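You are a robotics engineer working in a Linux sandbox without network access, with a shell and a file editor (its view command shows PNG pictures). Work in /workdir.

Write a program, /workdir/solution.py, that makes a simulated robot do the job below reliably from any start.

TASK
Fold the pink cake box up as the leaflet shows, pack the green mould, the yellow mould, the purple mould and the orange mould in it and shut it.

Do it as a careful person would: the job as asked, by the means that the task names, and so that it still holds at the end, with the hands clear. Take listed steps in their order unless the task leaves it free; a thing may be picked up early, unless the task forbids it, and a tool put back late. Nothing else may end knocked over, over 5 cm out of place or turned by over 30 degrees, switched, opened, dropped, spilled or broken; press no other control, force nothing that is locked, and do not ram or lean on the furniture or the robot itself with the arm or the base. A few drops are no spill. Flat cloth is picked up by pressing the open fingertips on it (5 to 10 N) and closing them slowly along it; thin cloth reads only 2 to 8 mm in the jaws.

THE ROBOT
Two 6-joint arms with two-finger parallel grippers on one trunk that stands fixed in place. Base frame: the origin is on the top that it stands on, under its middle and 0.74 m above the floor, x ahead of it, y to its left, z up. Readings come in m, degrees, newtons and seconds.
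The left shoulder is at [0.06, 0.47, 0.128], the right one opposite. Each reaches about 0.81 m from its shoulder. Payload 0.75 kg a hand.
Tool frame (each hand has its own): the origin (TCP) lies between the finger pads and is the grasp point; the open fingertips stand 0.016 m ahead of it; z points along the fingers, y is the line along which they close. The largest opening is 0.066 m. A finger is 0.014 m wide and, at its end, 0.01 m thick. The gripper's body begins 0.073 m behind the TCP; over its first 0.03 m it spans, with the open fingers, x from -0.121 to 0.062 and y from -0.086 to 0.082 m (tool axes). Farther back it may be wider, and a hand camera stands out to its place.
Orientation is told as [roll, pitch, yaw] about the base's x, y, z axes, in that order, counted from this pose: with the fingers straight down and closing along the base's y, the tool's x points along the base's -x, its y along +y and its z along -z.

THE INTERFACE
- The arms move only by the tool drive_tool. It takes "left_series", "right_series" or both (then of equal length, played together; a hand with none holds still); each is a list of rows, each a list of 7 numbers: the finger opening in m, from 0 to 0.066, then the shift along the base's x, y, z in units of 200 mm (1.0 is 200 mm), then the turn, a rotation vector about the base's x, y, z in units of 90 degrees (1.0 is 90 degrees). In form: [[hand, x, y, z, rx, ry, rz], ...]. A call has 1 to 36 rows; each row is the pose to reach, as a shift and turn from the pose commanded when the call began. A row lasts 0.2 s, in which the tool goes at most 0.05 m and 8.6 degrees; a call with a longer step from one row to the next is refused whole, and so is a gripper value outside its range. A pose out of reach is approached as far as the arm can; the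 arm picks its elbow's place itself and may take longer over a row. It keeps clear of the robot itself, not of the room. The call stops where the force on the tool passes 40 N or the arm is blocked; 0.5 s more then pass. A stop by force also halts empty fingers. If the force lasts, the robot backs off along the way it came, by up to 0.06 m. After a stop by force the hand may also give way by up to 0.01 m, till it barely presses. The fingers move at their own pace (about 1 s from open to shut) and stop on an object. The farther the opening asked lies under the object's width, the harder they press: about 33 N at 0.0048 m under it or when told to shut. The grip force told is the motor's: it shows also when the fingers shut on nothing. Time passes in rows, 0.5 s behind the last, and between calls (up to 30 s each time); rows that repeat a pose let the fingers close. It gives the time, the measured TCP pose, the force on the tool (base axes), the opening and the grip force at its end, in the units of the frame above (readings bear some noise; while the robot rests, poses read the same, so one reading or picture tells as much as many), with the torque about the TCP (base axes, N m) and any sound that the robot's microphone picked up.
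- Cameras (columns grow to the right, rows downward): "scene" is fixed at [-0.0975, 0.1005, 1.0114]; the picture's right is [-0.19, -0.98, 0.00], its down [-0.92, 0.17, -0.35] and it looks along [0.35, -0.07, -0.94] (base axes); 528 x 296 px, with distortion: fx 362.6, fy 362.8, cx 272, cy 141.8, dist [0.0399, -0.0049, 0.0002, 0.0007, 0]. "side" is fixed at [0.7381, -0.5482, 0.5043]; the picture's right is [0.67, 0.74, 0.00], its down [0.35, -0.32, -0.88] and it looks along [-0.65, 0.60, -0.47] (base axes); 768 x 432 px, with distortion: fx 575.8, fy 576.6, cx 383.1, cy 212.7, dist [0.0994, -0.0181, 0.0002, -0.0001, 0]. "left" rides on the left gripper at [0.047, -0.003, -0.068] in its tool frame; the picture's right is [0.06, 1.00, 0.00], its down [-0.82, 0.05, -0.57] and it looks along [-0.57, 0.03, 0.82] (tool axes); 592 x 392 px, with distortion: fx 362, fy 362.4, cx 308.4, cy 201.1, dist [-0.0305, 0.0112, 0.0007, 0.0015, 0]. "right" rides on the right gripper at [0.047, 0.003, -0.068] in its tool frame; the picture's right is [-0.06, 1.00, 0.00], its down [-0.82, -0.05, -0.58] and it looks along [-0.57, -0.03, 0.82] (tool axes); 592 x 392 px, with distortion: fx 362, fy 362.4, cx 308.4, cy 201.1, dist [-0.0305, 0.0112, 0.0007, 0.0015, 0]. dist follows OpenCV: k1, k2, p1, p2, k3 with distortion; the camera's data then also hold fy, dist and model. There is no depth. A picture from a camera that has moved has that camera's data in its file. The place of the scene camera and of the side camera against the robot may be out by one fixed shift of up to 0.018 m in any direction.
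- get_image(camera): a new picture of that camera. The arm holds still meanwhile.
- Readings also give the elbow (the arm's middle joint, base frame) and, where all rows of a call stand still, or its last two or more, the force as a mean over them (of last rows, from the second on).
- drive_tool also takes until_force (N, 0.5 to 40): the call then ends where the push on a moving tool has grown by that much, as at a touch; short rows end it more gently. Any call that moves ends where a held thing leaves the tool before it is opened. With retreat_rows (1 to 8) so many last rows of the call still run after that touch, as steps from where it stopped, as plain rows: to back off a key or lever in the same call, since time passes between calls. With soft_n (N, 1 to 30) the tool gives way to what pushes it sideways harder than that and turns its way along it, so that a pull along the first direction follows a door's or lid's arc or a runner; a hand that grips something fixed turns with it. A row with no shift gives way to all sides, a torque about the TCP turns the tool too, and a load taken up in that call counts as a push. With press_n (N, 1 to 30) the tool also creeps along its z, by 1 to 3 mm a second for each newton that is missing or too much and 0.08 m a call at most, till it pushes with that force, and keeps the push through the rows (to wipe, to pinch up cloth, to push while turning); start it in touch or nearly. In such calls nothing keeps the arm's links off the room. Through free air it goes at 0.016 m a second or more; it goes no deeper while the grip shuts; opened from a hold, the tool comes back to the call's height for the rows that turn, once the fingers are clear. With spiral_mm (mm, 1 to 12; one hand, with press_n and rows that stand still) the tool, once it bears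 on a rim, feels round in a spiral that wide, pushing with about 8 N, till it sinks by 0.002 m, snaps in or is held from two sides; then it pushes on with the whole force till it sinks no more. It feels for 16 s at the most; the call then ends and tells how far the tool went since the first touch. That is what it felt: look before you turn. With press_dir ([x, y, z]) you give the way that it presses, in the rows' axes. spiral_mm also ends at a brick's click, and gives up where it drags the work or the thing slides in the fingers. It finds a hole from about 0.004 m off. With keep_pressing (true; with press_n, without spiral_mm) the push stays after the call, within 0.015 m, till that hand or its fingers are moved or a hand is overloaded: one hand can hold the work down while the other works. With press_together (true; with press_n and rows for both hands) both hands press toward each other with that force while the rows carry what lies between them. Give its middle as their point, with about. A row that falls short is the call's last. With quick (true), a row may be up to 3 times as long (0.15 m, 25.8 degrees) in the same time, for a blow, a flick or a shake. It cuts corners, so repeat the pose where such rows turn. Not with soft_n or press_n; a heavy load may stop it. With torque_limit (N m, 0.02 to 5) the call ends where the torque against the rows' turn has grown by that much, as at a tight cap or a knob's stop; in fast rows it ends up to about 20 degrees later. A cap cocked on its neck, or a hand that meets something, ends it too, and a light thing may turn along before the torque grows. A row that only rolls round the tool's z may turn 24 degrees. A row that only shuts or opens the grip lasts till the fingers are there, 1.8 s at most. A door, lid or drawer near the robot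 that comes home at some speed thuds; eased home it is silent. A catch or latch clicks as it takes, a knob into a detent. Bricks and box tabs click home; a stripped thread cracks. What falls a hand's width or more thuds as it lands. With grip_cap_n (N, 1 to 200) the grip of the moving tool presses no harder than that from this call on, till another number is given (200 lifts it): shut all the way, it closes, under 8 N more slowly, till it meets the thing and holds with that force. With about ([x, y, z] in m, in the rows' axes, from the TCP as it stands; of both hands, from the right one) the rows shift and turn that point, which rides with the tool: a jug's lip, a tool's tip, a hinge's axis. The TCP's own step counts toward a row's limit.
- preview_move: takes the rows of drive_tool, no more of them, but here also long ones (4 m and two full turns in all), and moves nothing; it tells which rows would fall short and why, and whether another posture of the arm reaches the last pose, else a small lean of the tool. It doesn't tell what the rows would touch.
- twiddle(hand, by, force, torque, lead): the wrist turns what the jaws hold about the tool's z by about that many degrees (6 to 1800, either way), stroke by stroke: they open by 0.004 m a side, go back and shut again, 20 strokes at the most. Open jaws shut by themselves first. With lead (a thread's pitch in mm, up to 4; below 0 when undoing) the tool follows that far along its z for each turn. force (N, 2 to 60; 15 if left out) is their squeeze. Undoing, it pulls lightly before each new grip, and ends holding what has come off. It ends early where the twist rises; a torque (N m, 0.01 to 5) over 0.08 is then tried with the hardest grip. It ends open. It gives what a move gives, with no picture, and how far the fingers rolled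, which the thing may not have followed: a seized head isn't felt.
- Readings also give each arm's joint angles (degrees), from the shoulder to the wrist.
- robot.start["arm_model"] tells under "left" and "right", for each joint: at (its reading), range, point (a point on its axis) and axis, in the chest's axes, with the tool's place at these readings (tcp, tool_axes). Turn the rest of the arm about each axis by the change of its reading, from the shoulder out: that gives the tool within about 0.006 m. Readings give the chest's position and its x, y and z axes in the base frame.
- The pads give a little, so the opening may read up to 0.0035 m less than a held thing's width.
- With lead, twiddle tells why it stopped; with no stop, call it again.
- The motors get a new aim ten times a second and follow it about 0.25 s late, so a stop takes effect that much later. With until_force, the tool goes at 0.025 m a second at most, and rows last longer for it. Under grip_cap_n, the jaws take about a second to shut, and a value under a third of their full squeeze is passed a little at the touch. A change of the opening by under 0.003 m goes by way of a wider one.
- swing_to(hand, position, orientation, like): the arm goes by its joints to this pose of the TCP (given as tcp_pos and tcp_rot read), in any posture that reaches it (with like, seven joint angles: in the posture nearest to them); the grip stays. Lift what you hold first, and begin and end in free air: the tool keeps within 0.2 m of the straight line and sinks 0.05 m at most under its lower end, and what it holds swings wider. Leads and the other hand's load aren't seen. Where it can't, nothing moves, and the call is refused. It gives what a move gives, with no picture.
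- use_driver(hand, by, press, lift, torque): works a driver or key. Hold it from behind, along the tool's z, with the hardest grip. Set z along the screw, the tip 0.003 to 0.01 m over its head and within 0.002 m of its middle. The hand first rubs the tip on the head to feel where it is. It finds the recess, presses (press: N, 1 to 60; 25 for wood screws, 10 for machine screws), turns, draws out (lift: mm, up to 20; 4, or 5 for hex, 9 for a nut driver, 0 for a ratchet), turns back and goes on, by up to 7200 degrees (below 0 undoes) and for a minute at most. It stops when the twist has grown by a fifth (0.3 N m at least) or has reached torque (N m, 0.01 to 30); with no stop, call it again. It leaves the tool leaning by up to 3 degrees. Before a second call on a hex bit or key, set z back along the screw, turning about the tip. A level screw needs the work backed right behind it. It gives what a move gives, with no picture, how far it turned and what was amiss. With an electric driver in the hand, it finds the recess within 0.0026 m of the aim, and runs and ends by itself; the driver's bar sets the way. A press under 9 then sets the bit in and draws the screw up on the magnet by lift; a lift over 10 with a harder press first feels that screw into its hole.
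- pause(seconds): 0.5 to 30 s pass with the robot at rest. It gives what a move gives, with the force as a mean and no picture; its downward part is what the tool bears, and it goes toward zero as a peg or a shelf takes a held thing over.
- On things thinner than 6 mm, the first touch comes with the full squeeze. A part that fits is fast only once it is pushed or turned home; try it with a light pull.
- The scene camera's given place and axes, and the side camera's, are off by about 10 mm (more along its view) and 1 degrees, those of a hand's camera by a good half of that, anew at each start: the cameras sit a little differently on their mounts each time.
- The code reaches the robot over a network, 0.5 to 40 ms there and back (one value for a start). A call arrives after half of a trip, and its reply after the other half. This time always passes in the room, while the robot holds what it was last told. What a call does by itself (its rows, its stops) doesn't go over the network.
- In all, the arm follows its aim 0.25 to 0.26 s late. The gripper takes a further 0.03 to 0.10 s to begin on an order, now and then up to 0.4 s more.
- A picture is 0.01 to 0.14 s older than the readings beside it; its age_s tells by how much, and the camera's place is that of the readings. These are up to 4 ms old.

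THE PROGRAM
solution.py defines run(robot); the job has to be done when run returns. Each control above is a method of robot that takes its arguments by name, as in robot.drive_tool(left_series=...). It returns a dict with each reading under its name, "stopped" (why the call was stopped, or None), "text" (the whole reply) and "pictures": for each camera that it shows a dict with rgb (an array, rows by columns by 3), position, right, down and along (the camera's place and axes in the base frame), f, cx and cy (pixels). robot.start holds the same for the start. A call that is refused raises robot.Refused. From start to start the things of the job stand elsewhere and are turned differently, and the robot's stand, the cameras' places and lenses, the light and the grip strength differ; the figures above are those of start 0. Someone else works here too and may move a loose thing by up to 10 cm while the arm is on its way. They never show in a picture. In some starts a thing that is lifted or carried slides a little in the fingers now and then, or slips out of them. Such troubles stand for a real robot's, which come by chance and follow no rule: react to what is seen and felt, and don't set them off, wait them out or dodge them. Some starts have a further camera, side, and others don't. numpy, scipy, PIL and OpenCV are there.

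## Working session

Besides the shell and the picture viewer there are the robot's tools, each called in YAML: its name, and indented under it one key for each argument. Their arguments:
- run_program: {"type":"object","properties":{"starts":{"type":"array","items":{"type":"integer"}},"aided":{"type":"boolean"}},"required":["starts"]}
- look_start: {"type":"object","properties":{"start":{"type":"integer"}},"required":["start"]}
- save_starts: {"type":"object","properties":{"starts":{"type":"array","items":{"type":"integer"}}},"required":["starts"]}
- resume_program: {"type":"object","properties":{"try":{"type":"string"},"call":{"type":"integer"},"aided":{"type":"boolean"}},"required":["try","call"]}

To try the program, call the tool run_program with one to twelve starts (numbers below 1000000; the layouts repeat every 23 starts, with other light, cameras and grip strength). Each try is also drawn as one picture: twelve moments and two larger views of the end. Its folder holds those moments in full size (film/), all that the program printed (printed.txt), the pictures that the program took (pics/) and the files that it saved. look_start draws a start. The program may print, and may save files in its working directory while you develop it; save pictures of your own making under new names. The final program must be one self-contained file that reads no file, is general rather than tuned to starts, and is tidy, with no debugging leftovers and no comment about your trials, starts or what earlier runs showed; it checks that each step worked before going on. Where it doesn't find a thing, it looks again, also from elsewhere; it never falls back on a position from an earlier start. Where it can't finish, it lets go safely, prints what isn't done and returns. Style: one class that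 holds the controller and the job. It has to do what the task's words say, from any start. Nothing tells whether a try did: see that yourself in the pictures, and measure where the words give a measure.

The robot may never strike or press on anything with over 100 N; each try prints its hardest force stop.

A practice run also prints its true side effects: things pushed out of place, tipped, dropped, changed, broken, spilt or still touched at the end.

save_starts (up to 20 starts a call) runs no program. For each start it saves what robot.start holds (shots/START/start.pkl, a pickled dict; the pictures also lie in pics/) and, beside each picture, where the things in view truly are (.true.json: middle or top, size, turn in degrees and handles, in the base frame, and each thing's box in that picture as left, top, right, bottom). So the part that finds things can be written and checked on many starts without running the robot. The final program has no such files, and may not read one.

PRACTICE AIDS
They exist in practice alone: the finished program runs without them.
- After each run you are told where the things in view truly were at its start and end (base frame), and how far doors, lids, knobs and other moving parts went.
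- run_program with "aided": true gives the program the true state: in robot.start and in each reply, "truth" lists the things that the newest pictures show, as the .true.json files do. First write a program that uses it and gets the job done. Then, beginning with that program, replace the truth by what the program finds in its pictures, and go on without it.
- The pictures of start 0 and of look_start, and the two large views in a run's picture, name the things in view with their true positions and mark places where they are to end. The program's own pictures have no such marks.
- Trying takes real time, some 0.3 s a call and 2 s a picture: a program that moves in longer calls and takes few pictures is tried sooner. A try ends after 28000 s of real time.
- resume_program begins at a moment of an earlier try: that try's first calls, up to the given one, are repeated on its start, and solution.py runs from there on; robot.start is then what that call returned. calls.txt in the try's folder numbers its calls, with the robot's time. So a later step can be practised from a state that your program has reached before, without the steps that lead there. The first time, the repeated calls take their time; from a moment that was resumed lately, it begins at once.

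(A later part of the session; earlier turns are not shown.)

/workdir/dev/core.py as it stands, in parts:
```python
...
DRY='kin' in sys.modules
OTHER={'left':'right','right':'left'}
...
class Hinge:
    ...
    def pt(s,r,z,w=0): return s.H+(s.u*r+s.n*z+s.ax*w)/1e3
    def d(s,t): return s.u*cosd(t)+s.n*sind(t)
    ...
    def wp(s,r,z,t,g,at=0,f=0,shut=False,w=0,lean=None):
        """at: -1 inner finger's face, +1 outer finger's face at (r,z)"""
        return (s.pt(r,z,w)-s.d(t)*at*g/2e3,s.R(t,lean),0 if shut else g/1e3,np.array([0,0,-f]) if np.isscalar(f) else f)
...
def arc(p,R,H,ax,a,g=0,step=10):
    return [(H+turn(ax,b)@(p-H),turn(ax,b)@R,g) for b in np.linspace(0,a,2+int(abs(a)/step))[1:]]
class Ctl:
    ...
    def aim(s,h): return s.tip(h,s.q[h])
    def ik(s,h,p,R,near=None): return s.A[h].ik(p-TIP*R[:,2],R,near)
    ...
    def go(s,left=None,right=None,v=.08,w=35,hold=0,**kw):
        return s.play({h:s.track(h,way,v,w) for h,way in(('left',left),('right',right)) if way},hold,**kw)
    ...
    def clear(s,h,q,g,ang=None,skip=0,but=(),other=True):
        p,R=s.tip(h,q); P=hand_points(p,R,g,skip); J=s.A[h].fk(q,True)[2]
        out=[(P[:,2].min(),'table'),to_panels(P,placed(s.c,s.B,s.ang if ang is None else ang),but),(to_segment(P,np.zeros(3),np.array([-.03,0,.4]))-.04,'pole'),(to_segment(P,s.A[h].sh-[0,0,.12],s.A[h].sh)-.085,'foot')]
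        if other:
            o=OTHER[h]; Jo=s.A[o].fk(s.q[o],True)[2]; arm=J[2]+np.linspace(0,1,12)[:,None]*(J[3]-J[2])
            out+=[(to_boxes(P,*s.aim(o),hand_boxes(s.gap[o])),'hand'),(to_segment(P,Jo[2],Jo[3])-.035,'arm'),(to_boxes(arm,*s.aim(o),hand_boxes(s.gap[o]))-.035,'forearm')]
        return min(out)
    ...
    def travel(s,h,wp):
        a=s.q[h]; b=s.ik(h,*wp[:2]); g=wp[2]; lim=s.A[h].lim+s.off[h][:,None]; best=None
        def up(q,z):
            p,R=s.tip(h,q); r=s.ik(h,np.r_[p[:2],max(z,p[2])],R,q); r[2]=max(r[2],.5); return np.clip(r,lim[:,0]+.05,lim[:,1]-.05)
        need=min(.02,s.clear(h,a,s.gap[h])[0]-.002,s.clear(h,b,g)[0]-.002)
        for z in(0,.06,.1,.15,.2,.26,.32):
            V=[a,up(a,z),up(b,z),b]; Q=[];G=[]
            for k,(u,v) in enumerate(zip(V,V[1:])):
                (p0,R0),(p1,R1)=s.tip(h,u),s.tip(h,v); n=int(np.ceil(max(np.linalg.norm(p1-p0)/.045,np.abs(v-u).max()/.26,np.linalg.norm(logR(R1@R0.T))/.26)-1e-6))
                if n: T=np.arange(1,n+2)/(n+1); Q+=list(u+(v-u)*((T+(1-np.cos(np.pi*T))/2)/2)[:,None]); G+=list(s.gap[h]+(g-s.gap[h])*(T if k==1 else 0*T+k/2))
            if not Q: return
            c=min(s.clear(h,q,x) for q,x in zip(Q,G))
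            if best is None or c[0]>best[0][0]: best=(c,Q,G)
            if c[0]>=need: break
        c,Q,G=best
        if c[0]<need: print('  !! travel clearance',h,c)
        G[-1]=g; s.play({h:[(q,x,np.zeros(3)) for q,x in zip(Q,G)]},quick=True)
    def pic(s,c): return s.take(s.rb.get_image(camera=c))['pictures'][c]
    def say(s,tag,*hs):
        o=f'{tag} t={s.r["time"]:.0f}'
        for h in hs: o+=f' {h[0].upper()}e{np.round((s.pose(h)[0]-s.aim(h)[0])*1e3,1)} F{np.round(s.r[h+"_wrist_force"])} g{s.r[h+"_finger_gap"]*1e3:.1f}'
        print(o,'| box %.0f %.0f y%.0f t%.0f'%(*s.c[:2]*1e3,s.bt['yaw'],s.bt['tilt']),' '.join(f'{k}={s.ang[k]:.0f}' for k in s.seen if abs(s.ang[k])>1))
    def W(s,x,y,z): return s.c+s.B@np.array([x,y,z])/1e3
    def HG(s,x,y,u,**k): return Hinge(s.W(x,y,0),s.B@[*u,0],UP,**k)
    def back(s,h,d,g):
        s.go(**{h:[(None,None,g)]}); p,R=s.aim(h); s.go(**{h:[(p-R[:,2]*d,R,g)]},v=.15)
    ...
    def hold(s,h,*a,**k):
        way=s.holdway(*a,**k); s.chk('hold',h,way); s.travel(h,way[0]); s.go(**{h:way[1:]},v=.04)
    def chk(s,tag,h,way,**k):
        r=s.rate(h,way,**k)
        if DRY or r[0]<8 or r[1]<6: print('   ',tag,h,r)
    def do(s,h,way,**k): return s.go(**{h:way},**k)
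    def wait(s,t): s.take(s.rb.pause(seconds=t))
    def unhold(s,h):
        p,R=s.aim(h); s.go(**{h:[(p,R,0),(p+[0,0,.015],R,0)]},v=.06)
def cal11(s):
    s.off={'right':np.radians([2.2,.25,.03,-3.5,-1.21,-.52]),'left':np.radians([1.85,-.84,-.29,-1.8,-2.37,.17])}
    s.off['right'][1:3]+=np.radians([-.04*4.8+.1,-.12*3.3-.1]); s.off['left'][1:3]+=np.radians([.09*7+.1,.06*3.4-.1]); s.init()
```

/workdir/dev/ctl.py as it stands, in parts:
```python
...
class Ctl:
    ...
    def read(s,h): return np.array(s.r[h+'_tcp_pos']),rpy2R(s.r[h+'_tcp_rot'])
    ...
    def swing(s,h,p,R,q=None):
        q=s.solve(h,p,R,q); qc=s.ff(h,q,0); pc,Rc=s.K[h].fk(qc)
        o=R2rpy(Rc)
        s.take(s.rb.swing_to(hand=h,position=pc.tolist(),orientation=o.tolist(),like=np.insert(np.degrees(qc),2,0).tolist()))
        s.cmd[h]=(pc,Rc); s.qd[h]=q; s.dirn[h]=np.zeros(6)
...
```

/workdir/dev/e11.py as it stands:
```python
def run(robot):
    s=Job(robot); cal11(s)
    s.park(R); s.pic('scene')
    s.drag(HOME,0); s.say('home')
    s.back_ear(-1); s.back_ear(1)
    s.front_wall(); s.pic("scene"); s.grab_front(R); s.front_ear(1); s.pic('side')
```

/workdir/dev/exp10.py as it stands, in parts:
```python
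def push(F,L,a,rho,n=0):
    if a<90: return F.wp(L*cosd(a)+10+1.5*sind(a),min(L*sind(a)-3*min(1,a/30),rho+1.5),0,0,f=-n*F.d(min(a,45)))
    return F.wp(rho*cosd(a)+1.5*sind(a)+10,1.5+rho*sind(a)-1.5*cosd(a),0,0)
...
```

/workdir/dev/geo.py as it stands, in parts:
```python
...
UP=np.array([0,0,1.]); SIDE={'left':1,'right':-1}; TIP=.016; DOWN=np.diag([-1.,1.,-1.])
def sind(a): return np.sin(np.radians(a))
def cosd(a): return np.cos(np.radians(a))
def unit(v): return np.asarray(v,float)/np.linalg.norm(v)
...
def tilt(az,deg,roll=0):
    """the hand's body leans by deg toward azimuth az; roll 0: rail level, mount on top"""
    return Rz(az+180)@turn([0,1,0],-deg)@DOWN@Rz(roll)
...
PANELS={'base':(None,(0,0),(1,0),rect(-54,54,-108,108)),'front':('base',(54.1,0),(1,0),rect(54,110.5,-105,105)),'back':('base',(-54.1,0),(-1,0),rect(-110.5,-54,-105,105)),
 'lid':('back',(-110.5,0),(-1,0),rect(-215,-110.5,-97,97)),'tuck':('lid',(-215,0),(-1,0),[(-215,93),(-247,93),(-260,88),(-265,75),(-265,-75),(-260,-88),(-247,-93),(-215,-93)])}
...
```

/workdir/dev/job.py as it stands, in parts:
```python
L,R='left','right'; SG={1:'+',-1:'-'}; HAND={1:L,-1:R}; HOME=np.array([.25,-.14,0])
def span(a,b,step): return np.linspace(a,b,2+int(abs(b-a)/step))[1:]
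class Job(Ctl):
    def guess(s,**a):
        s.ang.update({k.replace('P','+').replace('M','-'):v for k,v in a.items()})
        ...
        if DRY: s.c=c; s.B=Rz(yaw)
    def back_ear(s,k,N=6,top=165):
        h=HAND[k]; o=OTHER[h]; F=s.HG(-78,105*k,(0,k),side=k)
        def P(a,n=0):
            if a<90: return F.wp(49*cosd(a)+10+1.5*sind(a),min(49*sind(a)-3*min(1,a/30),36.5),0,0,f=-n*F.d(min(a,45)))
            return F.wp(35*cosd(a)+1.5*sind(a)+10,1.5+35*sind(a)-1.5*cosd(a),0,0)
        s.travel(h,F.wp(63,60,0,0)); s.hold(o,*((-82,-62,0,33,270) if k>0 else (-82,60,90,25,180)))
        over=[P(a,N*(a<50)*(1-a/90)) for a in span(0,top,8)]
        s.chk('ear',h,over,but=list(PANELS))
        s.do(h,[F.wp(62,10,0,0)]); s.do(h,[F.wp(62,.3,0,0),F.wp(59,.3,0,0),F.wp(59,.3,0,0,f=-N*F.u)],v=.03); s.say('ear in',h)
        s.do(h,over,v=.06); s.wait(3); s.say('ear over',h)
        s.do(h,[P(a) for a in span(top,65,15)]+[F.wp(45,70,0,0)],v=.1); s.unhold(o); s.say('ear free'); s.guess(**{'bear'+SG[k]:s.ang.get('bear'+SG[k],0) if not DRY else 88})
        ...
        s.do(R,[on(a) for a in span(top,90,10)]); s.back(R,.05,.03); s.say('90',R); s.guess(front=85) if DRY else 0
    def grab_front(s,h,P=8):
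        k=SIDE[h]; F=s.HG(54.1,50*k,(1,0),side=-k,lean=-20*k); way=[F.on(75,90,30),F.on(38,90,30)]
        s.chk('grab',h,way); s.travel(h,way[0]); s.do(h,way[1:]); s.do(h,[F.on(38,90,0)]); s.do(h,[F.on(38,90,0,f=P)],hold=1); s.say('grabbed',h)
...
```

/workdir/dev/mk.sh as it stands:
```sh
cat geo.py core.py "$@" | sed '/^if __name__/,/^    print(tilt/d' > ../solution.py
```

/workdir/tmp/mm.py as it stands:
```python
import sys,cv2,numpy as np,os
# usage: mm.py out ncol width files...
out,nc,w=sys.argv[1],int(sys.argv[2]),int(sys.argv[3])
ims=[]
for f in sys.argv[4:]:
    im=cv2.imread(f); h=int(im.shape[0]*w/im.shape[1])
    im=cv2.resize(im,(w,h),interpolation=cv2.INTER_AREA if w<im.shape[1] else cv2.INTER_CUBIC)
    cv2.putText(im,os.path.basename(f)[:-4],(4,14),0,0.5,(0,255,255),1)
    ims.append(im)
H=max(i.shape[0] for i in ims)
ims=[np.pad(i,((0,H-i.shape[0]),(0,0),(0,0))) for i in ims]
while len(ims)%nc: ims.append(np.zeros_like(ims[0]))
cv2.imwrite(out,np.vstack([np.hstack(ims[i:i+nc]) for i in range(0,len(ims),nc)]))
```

View /workdir/tmp/v.png

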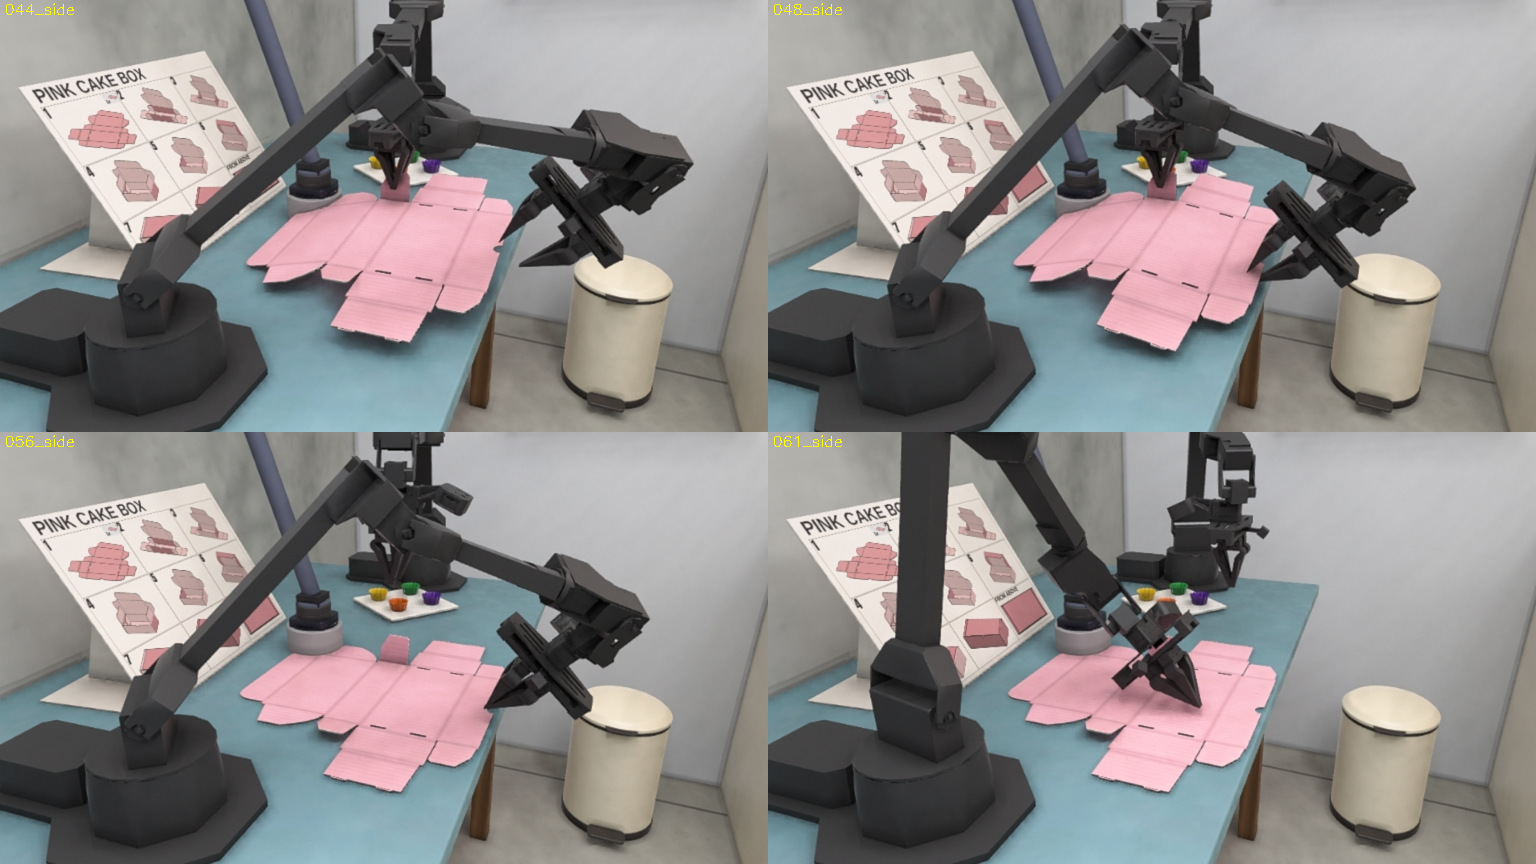

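```bash
cd /workdir/dev; python3 - <<'E'
s=open('job.py').read()
a=s.index("    def back_ear"); b=s.index("    def grab_front")
s=s[:a]+'''    def back_ear(s,k,N=8,top=160):
        h=HAND[k]; o=OTHER[h]; F=s.HG(-78,105*k,(0,k),side=k)
        def P(a,n=0,dz=0):
            if a<90: return F.wp(49*cosd(a)+10+1.5*sind(a),np.clip(49*sind(a)-dz,1,36.5),0,0,f=-n*F.d(min(a,45)))
            return F.wp(35*cosd(a)+1.5*sind(a)+10,1.5+35*sind(a)-1.5*cosd(a),0,0)
        s.travel(h,F.wp(63,60,0,0)); s.hold(o,*((-82,-62,0,33,270) if k>0 else (-82,60,90,25,180)))
        over=[P(a,5*(a<55),9) for a in span(10,top,8)]
        s.chk('ear',h,over,but=list(PANELS))
        s.do(h,[F.wp(62,10,0,0)]); s.do(h,[F.wp(62,1,0,0),F.wp(59,1,0,0),F.wp(59,1,0,0,f=-N*F.u)],v=.03); s.say('ear in',h)
        s.do(h,[P(a,N) for a in span(0,36,12)],v=.08); s.say('ear up',h)
        s.do(h,[P(36),F.wp(64,20,0,0),F.wp(64,2.5,0,0),F.wp(58,2.5,0,0)],v=.06); s.say('again',h)
        s.do(h,over,v=.06); s.wait(2); s.say('ear over',h)
        s.do(h,[P(a,0,9) for a in span(top,65,15)]+[F.wp(45,70,0,0)],v=.1); s.unhold(o); s.say('ear free')
        if DRY: s.ang['bear'+SG[k]]=88
    def front_wall(s,top=138,wait=20):
        E=s.HG(-80,105,(0,1),side=1); F=s.HG(54.1,-25,(1,0),side=-1); r=36; lift=np.array([0,0,.055])
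        s.travel(R,F.wp(72,25,-48,66,1))
        way=[E.wp(0,65,0,36),E.wp(0,25,0,36)]; s.chk('handle',L,way); s.travel(L,way[0]); s.do(L,way[1:]); s.do(L,[E.wp(0,25,0,0)],hold=2)
        p,Q=s.aim(L); s.do(L,[(p+lift,Q,0)]); s.pic('scene'); s.say('lifted',L)
        way=[F.wp(70,12,-48,66,1),F.wp(33,12,-48,66,1)]; s.chk('scoop',R,way+[F.on(r,a,3) for a in span(45,top,10)],but=list(PANELS),other=False)
        s.do(R,way); s.say('under',R)
        s.do(L,[(p+[0,0,.004],Q,0)]); s.back(L,.05,.03); s.say('let go',R); s.pic('side')
        s.hold(L,0,45,125,35,0,P=16); s.say('held',L,R); F=s.HG(54.1,-25,(1,0),side=-1)
        s.do(R,[F.wp(r*cosd(a)+1.5*sind(a),1.5+r*sind(a)-1.5*cosd(a),min(a,50)-90+(50-min(a,50))*.7,g,1) for a,g in((25,50),(35,36),(45,20),(50,12))],v=.05); s.say('swept',R)
        s.do(R,[F.on(r,50,3,shut=True)],hold=2); s.say('pinched',R); s.pic('side')
        s.unhold(L); s.travel(L,(s.W(0,230,110),s.B@tilt(90,0,90),0))
        on=lambda a:F.on(r,a,3,shut=True,f=3)
        s.do(R,[on(a) for a in span(50,90,10)]); s.say('90',R)
        s.do(R,[on(a) for a in span(90,top,10)]); s.say('top',R); s.pic('side'); s.wait(wait)
        s.do(R,[on(a) for a in span(top,90,10)]); s.back(R,.05,.03); s.say('90',R); s.guess(front=85) if DRY else 0
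'''+s[b:]
s=s.replace("HOME=np.array([.25,-.14,0])","HOME=np.array([.255,-.155,0])")
open('job.py','w').write(s)
E
sh mk.sh job.py e11.py; python3 dry.py | grep -v ' t='
```

```text
    drag left (38, 25, 'outer+')
    drag right (15, 25, 'inner-')
    hold left (14, 20, 'back')
    ear right (28, 31, 'foot')
    hold right (50, 17, 'bear-')
    ear left (22, 17, 'hand')
    handle left (26, 15, 'bear+')
    scoop right (14, 20, 'table')
    hold left (27, 0, 'bear+')
    grab right (38, 9, 'front')
    front ear left (2, 2, 'fear+')
137.7 59
```

run_program:
  starts: [11]
  aided: true

```text
start 11: the program ran to its end; ended at 142 s after 66 calls; force stops 0; side effects: cake box front is still touched; picture: runs/026_start11/film.png
truly, at the start (base frame, m): pink cake box middle [0.222, -0.118, 0.002], turned 89.0 degrees; mould middle [0.07, 0.339, 0.02], turned -129.0 degrees; pink cake box inside top [0.218, -0.118, 0.003], turned 89.0 degrees; mould middle [0.017, 0.274, 0.02], turned -122.0 degrees; mould middle [0.135, 0.286, 0.02], turned -115.0 degrees; mould middle [0.083, 0.221, 0.02], turned -108.0 degrees; pink cake box left inner wall middle [0.218, -0.317, 0.002], turned to 0.0 degrees (shut 90.0, open 0.0); pink cake box left front ear middle [0.3, -0.248, 0.002], turned to -0.0 degrees (shut 90.0, open 0.0); pink cake box left wall top middle [0.218, -0.286, 0.002], turned to 0.0 degrees (shut 90.0, open 0.0); pink cake box left outer wall middle [0.219, -0.255, 0.002], turned to -0.0 degrees (shut 90.0, open 0.0); small white board middle [0.076, 0.28, 0.005], turned -129.0 degrees; pink cake box right inner wall middle [0.226, 0.08, 0.002], turned to 0.0 degrees (shut 90.0, open 0.0); pink cake box left back ear middle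 [0.139, -0.245, 0.002], turned to 0.0 degrees (shut 90.0, open 0.0); pink cake box right wall top middle [0.225, 0.05, 0.002], turned to 0.0 degrees (shut 90.0, open 0.0); pink cake box front wall middle [0.304, -0.12, 0.002], turned to -0.0 degrees (shut 90.0, open 0.0); pink cake box right front ear middle [0.305, 0.009, 0.002], turned to -0.0 degrees (shut 90.0, open 0.0)
truly, at the end (base frame, m): pink cake box middle [0.242, -0.144, 0.002], turned 88.0 degrees; mould middle [0.07, 0.339, 0.02], turned -129.0 degrees; pink cake box inside top [0.238, -0.144, 0.003], turned 88.0 degrees; mould middle [0.017, 0.274, 0.02], turned -122.0 degrees; mould middle [0.135, 0.286, 0.02], turned -115.0 degrees; mould middle [0.083, 0.221, 0.02], turned -108.0 degrees; pink cake box front wall middle [0.296, -0.146, 0.029], turned to 89.9 degrees (shut 90.0, open 0.0); pink cake box left front ear middle [0.293, -0.274, 0.028], turned to -1.0 degrees (shut 90.0, open 0.0); pink cake box right outer wall middle [0.247, -0.008, 0.002], turned to 0.0 degrees (shut 90.0, open 0.0); pink cake box right wall top middle [0.247, 0.024, 0.002], turned to 0.8 degrees (shut 90.0, open 0.0); pink cake box left outer wall middle [0.238, -0.28, 0.002], turned to 0.0 degrees (shut 90.0, open 0.0); pink cake box right inner wall middle [0.248, 0.055, 0.002], turned to 0.6 degrees (shut 90.0, open 0.0); pink cake box right back ear middle [0.165, -0.035, 0.025], turned to 86.9 degrees (shut 90.0, open 0.0); pink cake box left wall top middle [0.237, -0.312, 0.002], turned to 0.6 degrees (shut 90.0, open 0.0); pink cake box left back ear middle [0.159, -0.247, 0.025], turned to 88.3 degrees (shut 90.0, open 0.0); pink cake box back wall middle [0.16, -0.142, 0.002], turned to -0.0 degrees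 (shut 90.0, open 0.0)
truly, parts that move: pink cake box left inner wall turns from 90 (shut) to 0 (open) degrees: 0 at the start, 0 to 0.4 on the way, 0.4 at the end; pink cake box left front ear turns from 90 (shut) to 0 (open) degrees: -0 at the start, -6.1 to 0.1 on the way, -1 at the end; pink cake box left wall top turns from 90 (shut) to 0 (open) degrees: 0 at the start, 0 to 0.6 on the way, 0.6 at the end; pink cake box left outer wall turns from 90 (shut) to 0 (open) degrees: -0 at the start, -0 to 1.8 on the way, 0 at the end; pink cake box right inner wall turns from 90 (shut) to 0 (open) degrees: 0 at the start, 0 to 0.6 on the way, 0.6 at the end; pink cake box left back ear turns from 90 (shut) to 0 (open) degrees: 0 at the start, 0 to 159.1 on the way, 88.3 at the end; pink cake box right wall top turns from 90 (shut) to 0 (open) degrees: 0 at the start, 0 to 0.8 on the way, 0.8 at the end; pink cake box front wall turns from 90 (shut) to 0 (open) degrees: -0 at the start, -0 to 138.9 on the way, 89.9 at the end
down t=10 Le[-2.6 -0.  -0.5] F[ 1. -3. 10.] g0.0 Re[-0.2 -0.2 -0.2] F[-2. -5. 17.] g0.1 | box 222 -118 y89 t0 
dragged t=12 Le[-1.4  0.   0.5] F[-6. 10.  7.] g0.0 Re[-1.3  3.5  0.8] F[-6.  4.  9.] g0.1 | box 252 -148 y90 t0 
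home t=13 | box 252 -148 y90 t0 
ear in t=26 Re[-0.3 -1.5 -0. ] F[-10. -21.  21.] g0.1 | box 252 -148 y90 t0 
ear up t=28 Re[ 1.4  2.4 -0.4] F[ 0. -9. -2.] g0.1 | box 252 -147 y90 t0 bear-=33
again t=30 Re[ 0.8  0.2 -0.3] F[-3. -5.  0.] g0.1 | box 252 -147 y90 t0 bear-=11
ear over t=36 Re[1.8 0.7 0.2] F[-2. -6.  2.] g0.1 | box 252 -147 y90 t0 bear-=159
ear free t=40 | box 253 -148 y90 t0 bear-=89
ear in t=50 Le[ 2.7 -0.9  1. ] F[-3. 18.  5.] g0.0 | box 253 -148 y90 t0 bear-=89
ear up t=51 Le[ 2.6 -0.2 -2.4] F[-2. 19.  2.] g0.0 | box 253 -148 y90 t0 bear+=30 bear-=89
again t=53 Le[0.5 2.5 0.4] F[-3. 11.  0.] g0.0 | box 253 -148 y90 t0 bear+=10 bear-=89
ear over t=60 Le[ 0.9 -1.   2. ] F[-3. 13.  1.] g0.0 | box 253 -148 y90 t0 bear+=157 bear-=89
ear free t=64 | box 253 -148 y90 t0 bear+=87 bear-=89
lifted t=74 Le[0.3 1.3 0.2] F[-0.  0. -6.] g2.0 | box 252 -144 y90 t10 bear+=80 outer-=2
under t=75 Re[ 1.1 -1.1 -0.8] F[12.  8. -3.] g65.9 | box 252 -144 y90 t11 bear+=79 outer-=2
let go t=79 Re[ 0.7 -1.1 -0.4] F[ 8.  5. -4.] g65.6 | box 248 -146 y90 t6 back=2 bear+=87
    hold left (25, 0, 'bear+')
held t=83 Le[-0.5  0.7  1.6] F[  2. -10.  18.] g0.1 Re[ 1.1 -0.4 -1.3] F[ 7.  4. -5.] g65.8 | box 245 -147 y89 t2 front=16 back=2 bear+=87
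swept t=85 Re[ 5.6 -4.1 -4.7] F[14.  6. -8.] g12.0 | box 239 -146 y86 t0 front=36 bear+=87
pinched t=86 Re[ 1.4 -3.8  0.5] F[-12.  -9.   3.] g3.4 | box 239 -146 y86 t0 front=42 bear+=87
90 t=93 Re[-1.3  0.3  6.3] F[ 3.  3. 10.] g2.7 | box 241 -145 y87 t0 front=86 bear-=88
top t=96 Re[-2.6  4.2  4.7] F[-4. -0. 15.] g2.3 | box 247 -142 y88 t0 front=137 fear+=-2 fear-=-2 bear-=88
90 t=121 Re[0.4 0.4 0.9] F[ 0.  0. -6.] g30.0 | box 246 -143 y88 t0 front=83 bear-=88
grabbed t=128 Re[-1.3 -1.4 -2. ] F[-2. -1.  8.] g2.4 | box 244 -143 y88 t0 front=90 bear+=87 bear-=88
    front ear left (12, 1, 'fear+')
ear over t=140 Le[1.4 1.7 0.2] F[-8. 18. -1.] g0.1 | box 242 -144 y88 t0 front=90 fear+=155 bear+=87 bear-=88
ear free t=142 Le[-0.3  0.2  1.3] F[-0.  1. -6.] g0.1 | box 242 -144 y88 t0 front=90 fear+=88 bear+=87 bear-=88
```

```bash
cd /workdir/dev; head -3 ../runs/024_start11/calls.txt; tail -2 ../runs/024_start11/calls.txt; wc -l ../runs/026_start11/calls.txt
cat >> core.py <<'E'
class Count:
    def __init__(s,rb): s.rb=rb; s.n=0; s.start=rb.start; s.Refused=rb.Refused
    def __getattr__(s,k):
        def f(**a): s.n+=1; return getattr(s.rb,k)(**a)
        return f
def mark(s,name):
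    if not DRY: pickle.dump({k:v for k,v in s.__dict__.items() if k not in('rb','A','r')}|{'n':s.rb.n},open(name+'.pkl','wb')); print('MARK',name,s.rb.n)
def begin(robot,run=None,name=None,start=11):
    s=Job(Count(robot),pickle.load(open(f'/workdir/shots/{start}/start.pkl','rb')) if run else None); cal11(s)
    if name:
        d=pickle.load(open(f'/workdir/runs/{run}_start{start}/{name}.pkl','rb')); s.rb.n=d.pop('n'); s.__dict__.update(d)
        if DRY: s.cmd={h:None for h in SIDE}
    return s
E
cat >> job.py <<'E'
    def flap(s,th,ta,ia,d,off=1.5):
        """point on the outer face of the inner wall, d from its crease, and that wall's direction"""
        a=th+ta+ia; e=lambda x:np.array([cosd(x),sind(x)])
        return (*([0,1.5]+56.1*e(th)+6.8*e(th+ta)+d*e(a)+off*e(a-90)),a)
    def flap_up(s,k):
        h=HAND[k]; o=OTHER[h]; F=s.HG(0,108.2*k,(0,k),side=k)
        def P(th,ta):
            r,z,a=s.flap(th,ta,ta,28); t=np.clip(a-105,-50,0); return F.wp(r+10*cosd(t),z+10*sind(t),t,0)
        way=[F.wp(135,22,-50,0),F.wp(96,22,-50,0)]; push=[P(a,.35*a) for a in span(20,90,10)]+[P(90,45)]
        s.chk('flap',h,way+push,but=list(PANELS)); s.travel(h,F.wp(140,30,-50,0))
        p,Q=s.aim(o); f=s.F[o]; s.do(o,[(p,Q,0),(p+[0,0,.055],Q,0)]); s.say('lifted',o)
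        s.do(h,way); s.do(o,[(p,Q,0),(p,Q,0,f*1.5)]); s.say('under',h,o); s.pic('side')
        s.do(h,push,v=.06); s.say('pushed',h,o); s.pic('side')
        s.do(h,[F.wp(20,85,0,0),F.wp(65,90,0,0),F.wp(70,125,0,0)],v=.12); s.do(o,[(p,Q,0,f)]); s.say('free',h)
        if DRY: s.ang.update({'outer'+SG[k]:45,'top'+SG[k]:20,'inner'+SG[k]:20})
    def back_wall(s):
        F=s.HG(-54.1,-105,(-1,0)); Q=s.B@tilt(180,50,0); p=F.pt(30,26); swing=arc(p,Q,F.pt(0,1.5),F.ax,90)
        way=[(p-Q[:,2]*.04,Q,.03),(p,Q,.03)]; s.chk('swing',R,way+swing,angs=[{'back':a} for a in(0,0,*span(0,90,10))],but=['bear-'])
        s.travel(R,way[0]); s.do(R,way[1:]); s.do(R,[(p,Q,0)],hold=2); s.say('ear',R)
        s.do(R,[(*w,-3*UP) for w in swing[:5]]); s.say('45',R); s.do(R,[(*w,-3*UP) for w in swing[5:]]+[(*swing[-1],-8*UP)]); s.say('90',R)
        if DRY: s.ang['back']=90
    def roll(s,k):
        h=HAND[k]; F=s.HG(6,108.2*k,(0,k),side=k,lean=10*k)
        def P(th,ta):
            r,z,a=s.flap(th,ta,ta,28); return F.wp(r+10,z,0,64,-1)
        def D(b,d,out):
            r,z,a=s.flap(90,90,b,d); g=min(64,1.5+out-r); return F.wp(r,z,0,g,-1)
        a=F.wp(75,76,0,64,-1); push=[a]+[P(a,.35*a) for a in(70,80,90)]+[P(90,40),F.wp(-40,63,0,64,-1)]
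        down=[D(0,38,18),D(15,38,10),D(30,38,2),D(45,38,0),D(60,38,0),D(75,38,0),D(90,38,0)]
        s.chk('roll',h,push+down,but=[n+SG[k] for n in('outer','top','inner')]); s.travel(h,a)
        s.do(h,push[1:],v=.06); s.say('over',h); s.pic('side')
        s.do(h,down[:3],v=.03); s.say('30',h); s.pic('side'); s.do(h,down[3:5],v=.03); s.say('60',h); s.do(h,down[5:],v=.03); s.say('90',h)
        s.do(h,[(None,None,0)],hold=3); s.say('squeezed',h); s.pic('side')
        s.do(h,[(None,None,.03)]); s.say('opened',h); s.back(h,.07,.03); s.say('away',h)
E
cat > e11.py <<'E'
def run(robot):
    s=begin(robot,'026'); s.gap[R]=0; s.gap[L]=0; s.rb.n=66+12
    if DRY: s.c=HOME; s.ang={'front':90,'fear+':88,'bear+':88,'bear-':88}; s.q[L]=s.ik(L,s.W(30,150,80),DOWN); s.q[R]=s.ik(R,*s.HG(54.1,-50,(1,0),side=1,lean=20).on(38,90,0)[:2])
    s.pic('scene'); s.do(R,[(None,None,0,-8*UP)])
    s.flap_up(1); s.back(R,.05,.03); mark(s,'flap')
    s.back_wall(); s.pic('scene'); mark(s,'back'); s.roll(1); s.pic('scene'); s.say('end')
E
sh mk.sh job.py e11.py; python3 dry.py | grep -v ' t='
```

```text
1 0.9 s swing_to
2 2.8 s drive_tool
3 2.8 s get_image
41 86.2 s drive_tool
42 87.9 s drive_tool
66 ../runs/026_start11/calls.txt
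    flap left (8, 13, 'table')
    swing right (27, 16, 'front')
    roll left (3, 2, 'fear+')
  !! joint margin left -2.1
46.00000000000001 26
```

```bash
cd /workdir/dev; python3 - <<'E'
s=open('job.py').read()
s=s.replace("t=np.clip(a-105,-50,0)","t=np.clip(a-105,-50,-10)").replace("[F.wp(20,85,0,0),F.wp(65,90,0,0),F.wp(70,125,0,0)]","[F.wp(20,85,-10,0),F.wp(65,90,-10,0),F.wp(70,125,-10,0)]")
s=s.replace("""+[(*swing[-1],-8*UP)]); s.say('90',R)
        if DRY: s.ang['back']=90""","""); s.say('90',R)
        p,Q,_=swing[-1]; d=WORK-s.c; s.do(R,[(p,Q,0),(p+d,Q,0),(p+d,Q,0,-8*UP)]); s.say('shifted',R)
        if DRY: s.ang['back']=90; s.c=WORK""")
s=s.replace("HOME=np.array([.255,-.155,0])","HOME=np.array([.255,-.155,0]); WORK=np.array([.24,-.07,0])")
open('job.py','w').write(s)
E
sed -i 's/66+12/66/' e11.py; sh mk.sh job.py e11.py; python3 dry.py | grep -v ' t='
```

```text
    flap left (24, 13, 'table')
    swing right (27, 16, 'front')
    roll left (35, 2, 'fear+')
49.5 27
```

resume_program:
  try: "026_start11"
  call: 66
  aided: true

```text
start 11: the program ran to its end; ended at 191 s after 36 calls; force stops 0; side effects: cake box left back ear is still touched; cake box right inner is still touched; picture: runs/027_start11/film.png
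truly, at the start (base frame, m): pink cake box middle [0.222, -0.118, 0.002], turned 89.0 degrees; mould middle [0.07, 0.339, 0.02], turned -129.0 degrees; pink cake box inside top [0.218, -0.118, 0.003], turned 89.0 degrees; mould middle [0.017, 0.274, 0.02], turned -122.0 degrees; mould middle [0.135, 0.286, 0.02], turned -115.0 degrees; mould middle [0.083, 0.221, 0.02], turned -108.0 degrees; pink cake box left inner wall middle [0.218, -0.317, 0.002], turned to 0.0 degrees (shut 90.0, open 0.0); pink cake box left front ear middle [0.3, -0.248, 0.002], turned to -0.0 degrees (shut 90.0, open 0.0); pink cake box left wall top middle [0.218, -0.286, 0.002], turned to 0.0 degrees (shut 90.0, open 0.0); pink cake box left outer wall middle [0.219, -0.255, 0.002], turned to -0.0 degrees (shut 90.0, open 0.0); small white board middle [0.076, 0.28, 0.005], turned -129.0 degrees; pink cake box right inner wall middle [0.226, 0.08, 0.002], turned to 0.0 degrees (shut 90.0, open 0.0); pink cake box left back ear middle [0.139, -0.245, 0.002], turned to 0.0 degrees (shut 90.0, open 0.0); pink cake box right wall top middle [0.225, 0.05, 0.002], turned to 0.0 degrees (shut 90.0, open 0.0); pink cake box front wall middle [0.304, -0.12, 0.002], turned to -0.0 degrees (shut 90.0, open 0.0); pink cake box right front ear middle [0.305, 0.009, 0.002], turned to -0.0 degrees (shut 90.0, open 0.0)
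truly, at the end (base frame, m): pink cake box middle [0.263, -0.084, 0.006], turned 78.0 degrees; pink cake box inside top [0.259, -0.083, 0.008], turned 78.0 degrees; mould middle [0.017, 0.274, 0.02], turned -122.0 degrees; mould middle [0.083, 0.221, 0.02], turned -108.0 degrees; pink cake box left back ear middle [0.202, -0.176, 0.034], turned to 98.1 degrees (shut 90.0, open 0.0); pink cake box right inner wall middle [0.289, 0.036, 0.098], turned to 0.8 degrees (shut 90.0, open 0.0); pink cake box right wall top middle [0.29, 0.04, 0.068], turned to 26.4 degrees (shut 90.0, open 0.0); pink cake box right front ear middle [0.319, 0.012, 0.041], turned to 85.1 degrees (shut 90.0, open 0.0); pink cake box right outer wall middle [0.288, 0.031, 0.038], turned to 67.8 degrees (shut 90.0, open 0.0); pink cake box left outer wall middle [0.234, -0.217, 0.002], turned to 2.6 degrees (shut 90.0, open 0.0); pink cake box left lid wing middle [0.152, -0.185, 0.105], turned to 0.2 degrees (shut 90.0, open 0.0); pink cake box left wall top middle [0.227, -0.248, 0.002], turned to 0.5 degrees (shut 90.0, open 0.0); pink cake box left front ear middle [0.292, -0.223, 0.027], turned to -1.0 degrees (shut 90.0, open 0.0); pink cake box right lid wing middle [0.203, 0.044, 0.116], turned to 1.2 degrees (shut 90.0, open 0.0); pink cake box back wall middle [0.201, -0.072, 0.033], turned to 72.5 degrees (shut 90.0, open 0.0); pink cake box left inner wall middle [0.221, -0.278, 0.002], turned to 0.4 degrees (shut 90.0, open 0.0)
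truly, parts that move: pink cake box left inner wall turns from 90 (shut) to 0 (open) degrees: 0 at the start, 0 to 0.4 on the way, 0.4 at the end; pink cake box left front ear turns from 90 (shut) to 0 (open) degrees: -0 at the start, -5.5 to 0.1 on the way, -1 at the end; pink cake box left wall top turns from 90 (shut) to 0 (open) degrees: 0 at the start, 0 to 0.6 on the way, 0.5 at the end; pink cake box left outer wall turns from 90 (shut) to 0 (open) degrees: -0 at the start, -0 to 2.6 on the way, 2.6 at the end; pink cake box right inner wall turns from 90 (shut) to 0 (open) degrees: 0 at the start, -5.3 to 11.2 on the way, 0.8 at the end; pink cake box left back ear turns from 90 (shut) to 0 (open) degrees: 0 at the start, 0 to 159.1 on the way, 98.1 at the end; pink cake box right wall top turns from 90 (shut) to 0 (open) degrees: 0 at the start, 0 to 67.1 on the way, 26.4 at the end; pink cake box front wall turns from 90 (shut) to 0 (open) degrees: -0 at the start, -0 to 138.5 on the way, 81.9 at the end
lifted t=149 Re[-0.7 -0.9 -0.3] F[-0. -0. -6.] g2.7 | box 244 -147 y88 t10 front=80 bear-=88
under t=152 Le[ 0.5  0.2 -1.7] F[-5.  7.  2.] g0.0 Re[ 0.  -0.8 -0. ] F[-1. -1. 18.] g2.7 | box 243 -147 y88 t0 front=90 bear+=87 outer+=14 top+=7 inner+=6 bear-=88
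pushed t=157 Le[1.  0.9 2.6] F[-6. 16.  2.] g0.0 Re[-0.  -0.8 -0.1] F[-1. -1. 19.] g2.7 | box 243 -147 y88 t0 front=90 bear+=87 outer+=90 top+=67 inner+=11 bear-=88
free t=160 Le[1.4 1.8 2.7] F[-0. -0. -5.] g0.0 | box 243 -147 y88 t0 front=90 outer+=45 top+=31 inner+=2 bear-=88
MARK flap 81
ear t=169 Re[ 0.4 -2.2 -2.8] F[-0. -1.  1.] g1.7 | box 243 -150 y87 t0 outer+=44 top+=31 inner+=1 bear-=91
45 t=172 Re[-0.3  0.9 -1.1] F[-4. -4.  1.] g1.7 | box 256 -146 y88 t2 back=24 outer+=42 top+=31 inner+=1 bear-=90
90 t=174 Re[1.9 0.7 9. ] F[-5. -6. 26.] g1.7 | box 256 -147 y88 t0 back=71 top+=31 inner+=1 wing+=1 bear-=88
shifted t=176 Re[ 4.9 -2.2  8.7] F[ -0. -11.  30.] g2.1 | box 261 -84 y79 t1 back=71 bear+=86 top+=31 inner+=1 wing+=1 bear-=96 outer-=2
MARK back 88
    roll left (25, 0, 'fear+')
over t=181 Le[1.1 0.6 0.7] F[-8. 15. -2.] g64.4 | box 261 -84 y79 t1 back=72 fear+=85 bear+=86 outer+=59 wing+=1 bear-=97 outer-=2
30 t=182 Le[2.9 0.8 1.1] F[ 2. -0.  4.] g43.5 | box 262 -84 y78 t0 front=82 back=72 fear+=88 outer+=82 top+=31 inner+=1 bear-=97
60 t=184 Le[ 0.9 -1.4  5.9] F[  8. -13.   2.] g29.3 | box 262 -84 y78 t0 front=82 back=72 fear+=89 outer+=87 top+=29 bear-=96 outer-=1
  STOP stopped in row 3 (left hand): the held thing left the tool; the commanded pose is now
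90 t=186 Le[ 4.4 -2.1 15.3] F[ 7. -9.  8.] g10.0 | box 262 -84 y78 t0 back=72 fear+=89 outer+=87 top+=13 inner+=-4 wing+=1 bear-=96
squeezed t=188 Le[ 4.3 -2.7 15.7] F[ 4. -8.  6.] g5.0 | box 262 -84 y78 t0 back=72 fear+=90 outer+=90 top+=5 inner+=-5 wing+=1 bear-=96
opened t=189 Le[ 4.6 -1.4 14.9] F[0. 2. 5.] g30.3 | box 262 -84 y78 t0 back=72 fear+=86 outer+=75 top+=26 wing+=1 bear-=96
away t=191 Le[0.8 0.9 1.9] F[-5.  6. -4.] g30.2 | box 263 -84 y78 t3 back=72 fear+=85 outer+=68 top+=26 wing+=1 bear-=98 outer-=3
end t=191 | box 263 -84 y78 t3 back=72 fear+=85 outer+=68 top+=26 wing+=1 bear-=98 outer-=3
```

```bash
cd /workdir; python3 tmp/mm.py tmp/v.png 2 768 $(ls runs/027_start11/pics/*side.png | tail -4)
```

```text
(no output)
```

View /workdir/tmp/v.png

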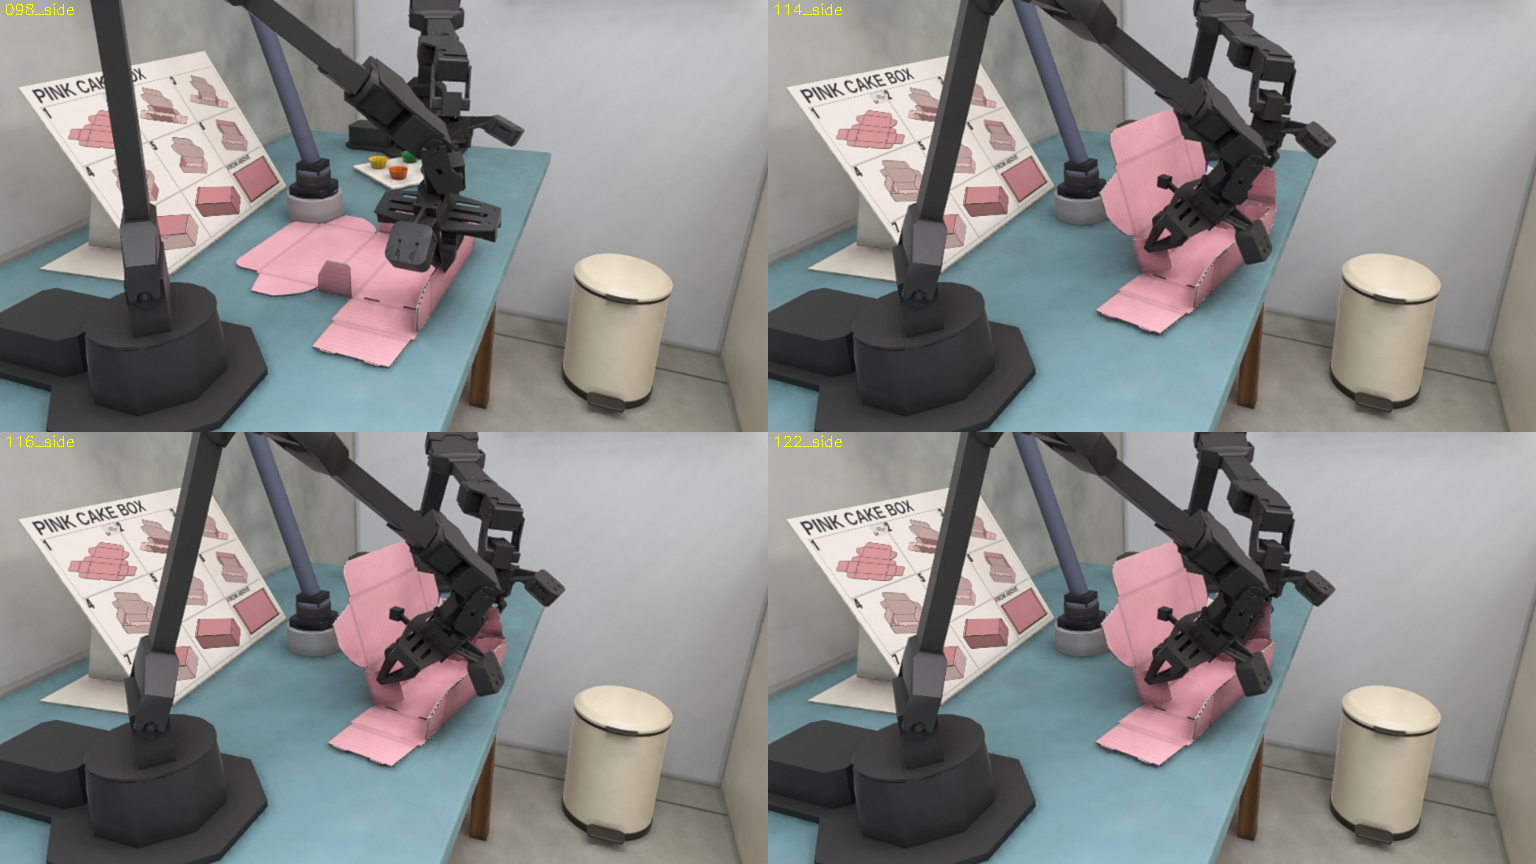

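```bash
cd /workdir/dev; python3 - <<'E'
s=open('core.py').read()
s=s.replace("c=min(s.clear(h,q,x) for q,x in zip(Q,G))","c=min(s.clear(h,u+(v-u)*t,x) for u,v,x in zip([a]+Q,Q,G) for t in(.33,.67,1))")
open('core.py','w').write(s)
s=open('job.py').read()
a=s.index("    def back_wall"); b=s.index("    def roll")
s=s[:a]+'''    def back_wall(s):
        F=s.HG(-54.1,-105,(-1,0)); Q=s.B@tilt(180,50,0); p=F.pt(24,29); swing=arc(p,Q,F.pt(0,1.5),F.ax,95)
        way=[(p-Q[:,2]*.04,Q,.03),(p,Q,.03)]; s.chk('swing',R,way+swing,angs=[{'back':a} for a in(0,0,*span(0,95,10))],but=['bear-'],other=False)
        s.travel(R,way[0]); s.hold(L,-12,45,60,25,0,P=16); s.do(R,way[1:]); s.do(R,[(p,Q,0)],hold=2); s.say('ear',R)
        for i in(0,2,4,6): s.do(R,swing[i:i+2]); s.say('swing',R)
        s.do(R,[(*w,s.B@[3,0,-5]) for w in swing[8:]]+[(*swing[-1],-10*UP)]); s.say('90',R); s.wait(8)
        d=WORK-s.c; (p,Q),(p2,Q2)=s.aim(R),s.aim(L); f=2*unit(d)
        s.go(right=[(p,Q,0,-6*UP)],left=[(p2,Q2,0,-5*UP)]); s.go(right=[(p+d,Q,0,f-6*UP)],left=[(p2+d,Q2,0,f-5*UP)]); s.do(R,[(p+d,Q,0,-10*UP)]); s.say('shifted',R)
        if DRY: s.ang['back']=90; s.c=WORK
        s.unhold(L); s.say('held',R)
'''+s[b:]
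s=s.replace("s.travel(h,a)\n        s.do(h,push[1:],v=.06)","s.travel(h,(a[0]+[0,0,.05],*a[1:]))\n        s.do(h,push,v=.06)")
open('job.py','w').write(s)
E
cat > e11.py <<'E'
def run(robot):
    s=begin(robot,'027','flap')
    s.back_wall(); s.pic('scene'); mark(s,'back'); s.roll(1); s.pic('scene'); s.say('end')
E
sh mk.sh job.py e11.py; python3 dry.py | grep -v ' t='
```

```text
    swing right (28, 3, 'table')
    hold left (24, 1, 'fear+')
    roll left (35, 0, 'fear+')
50.10000000000001 26
```

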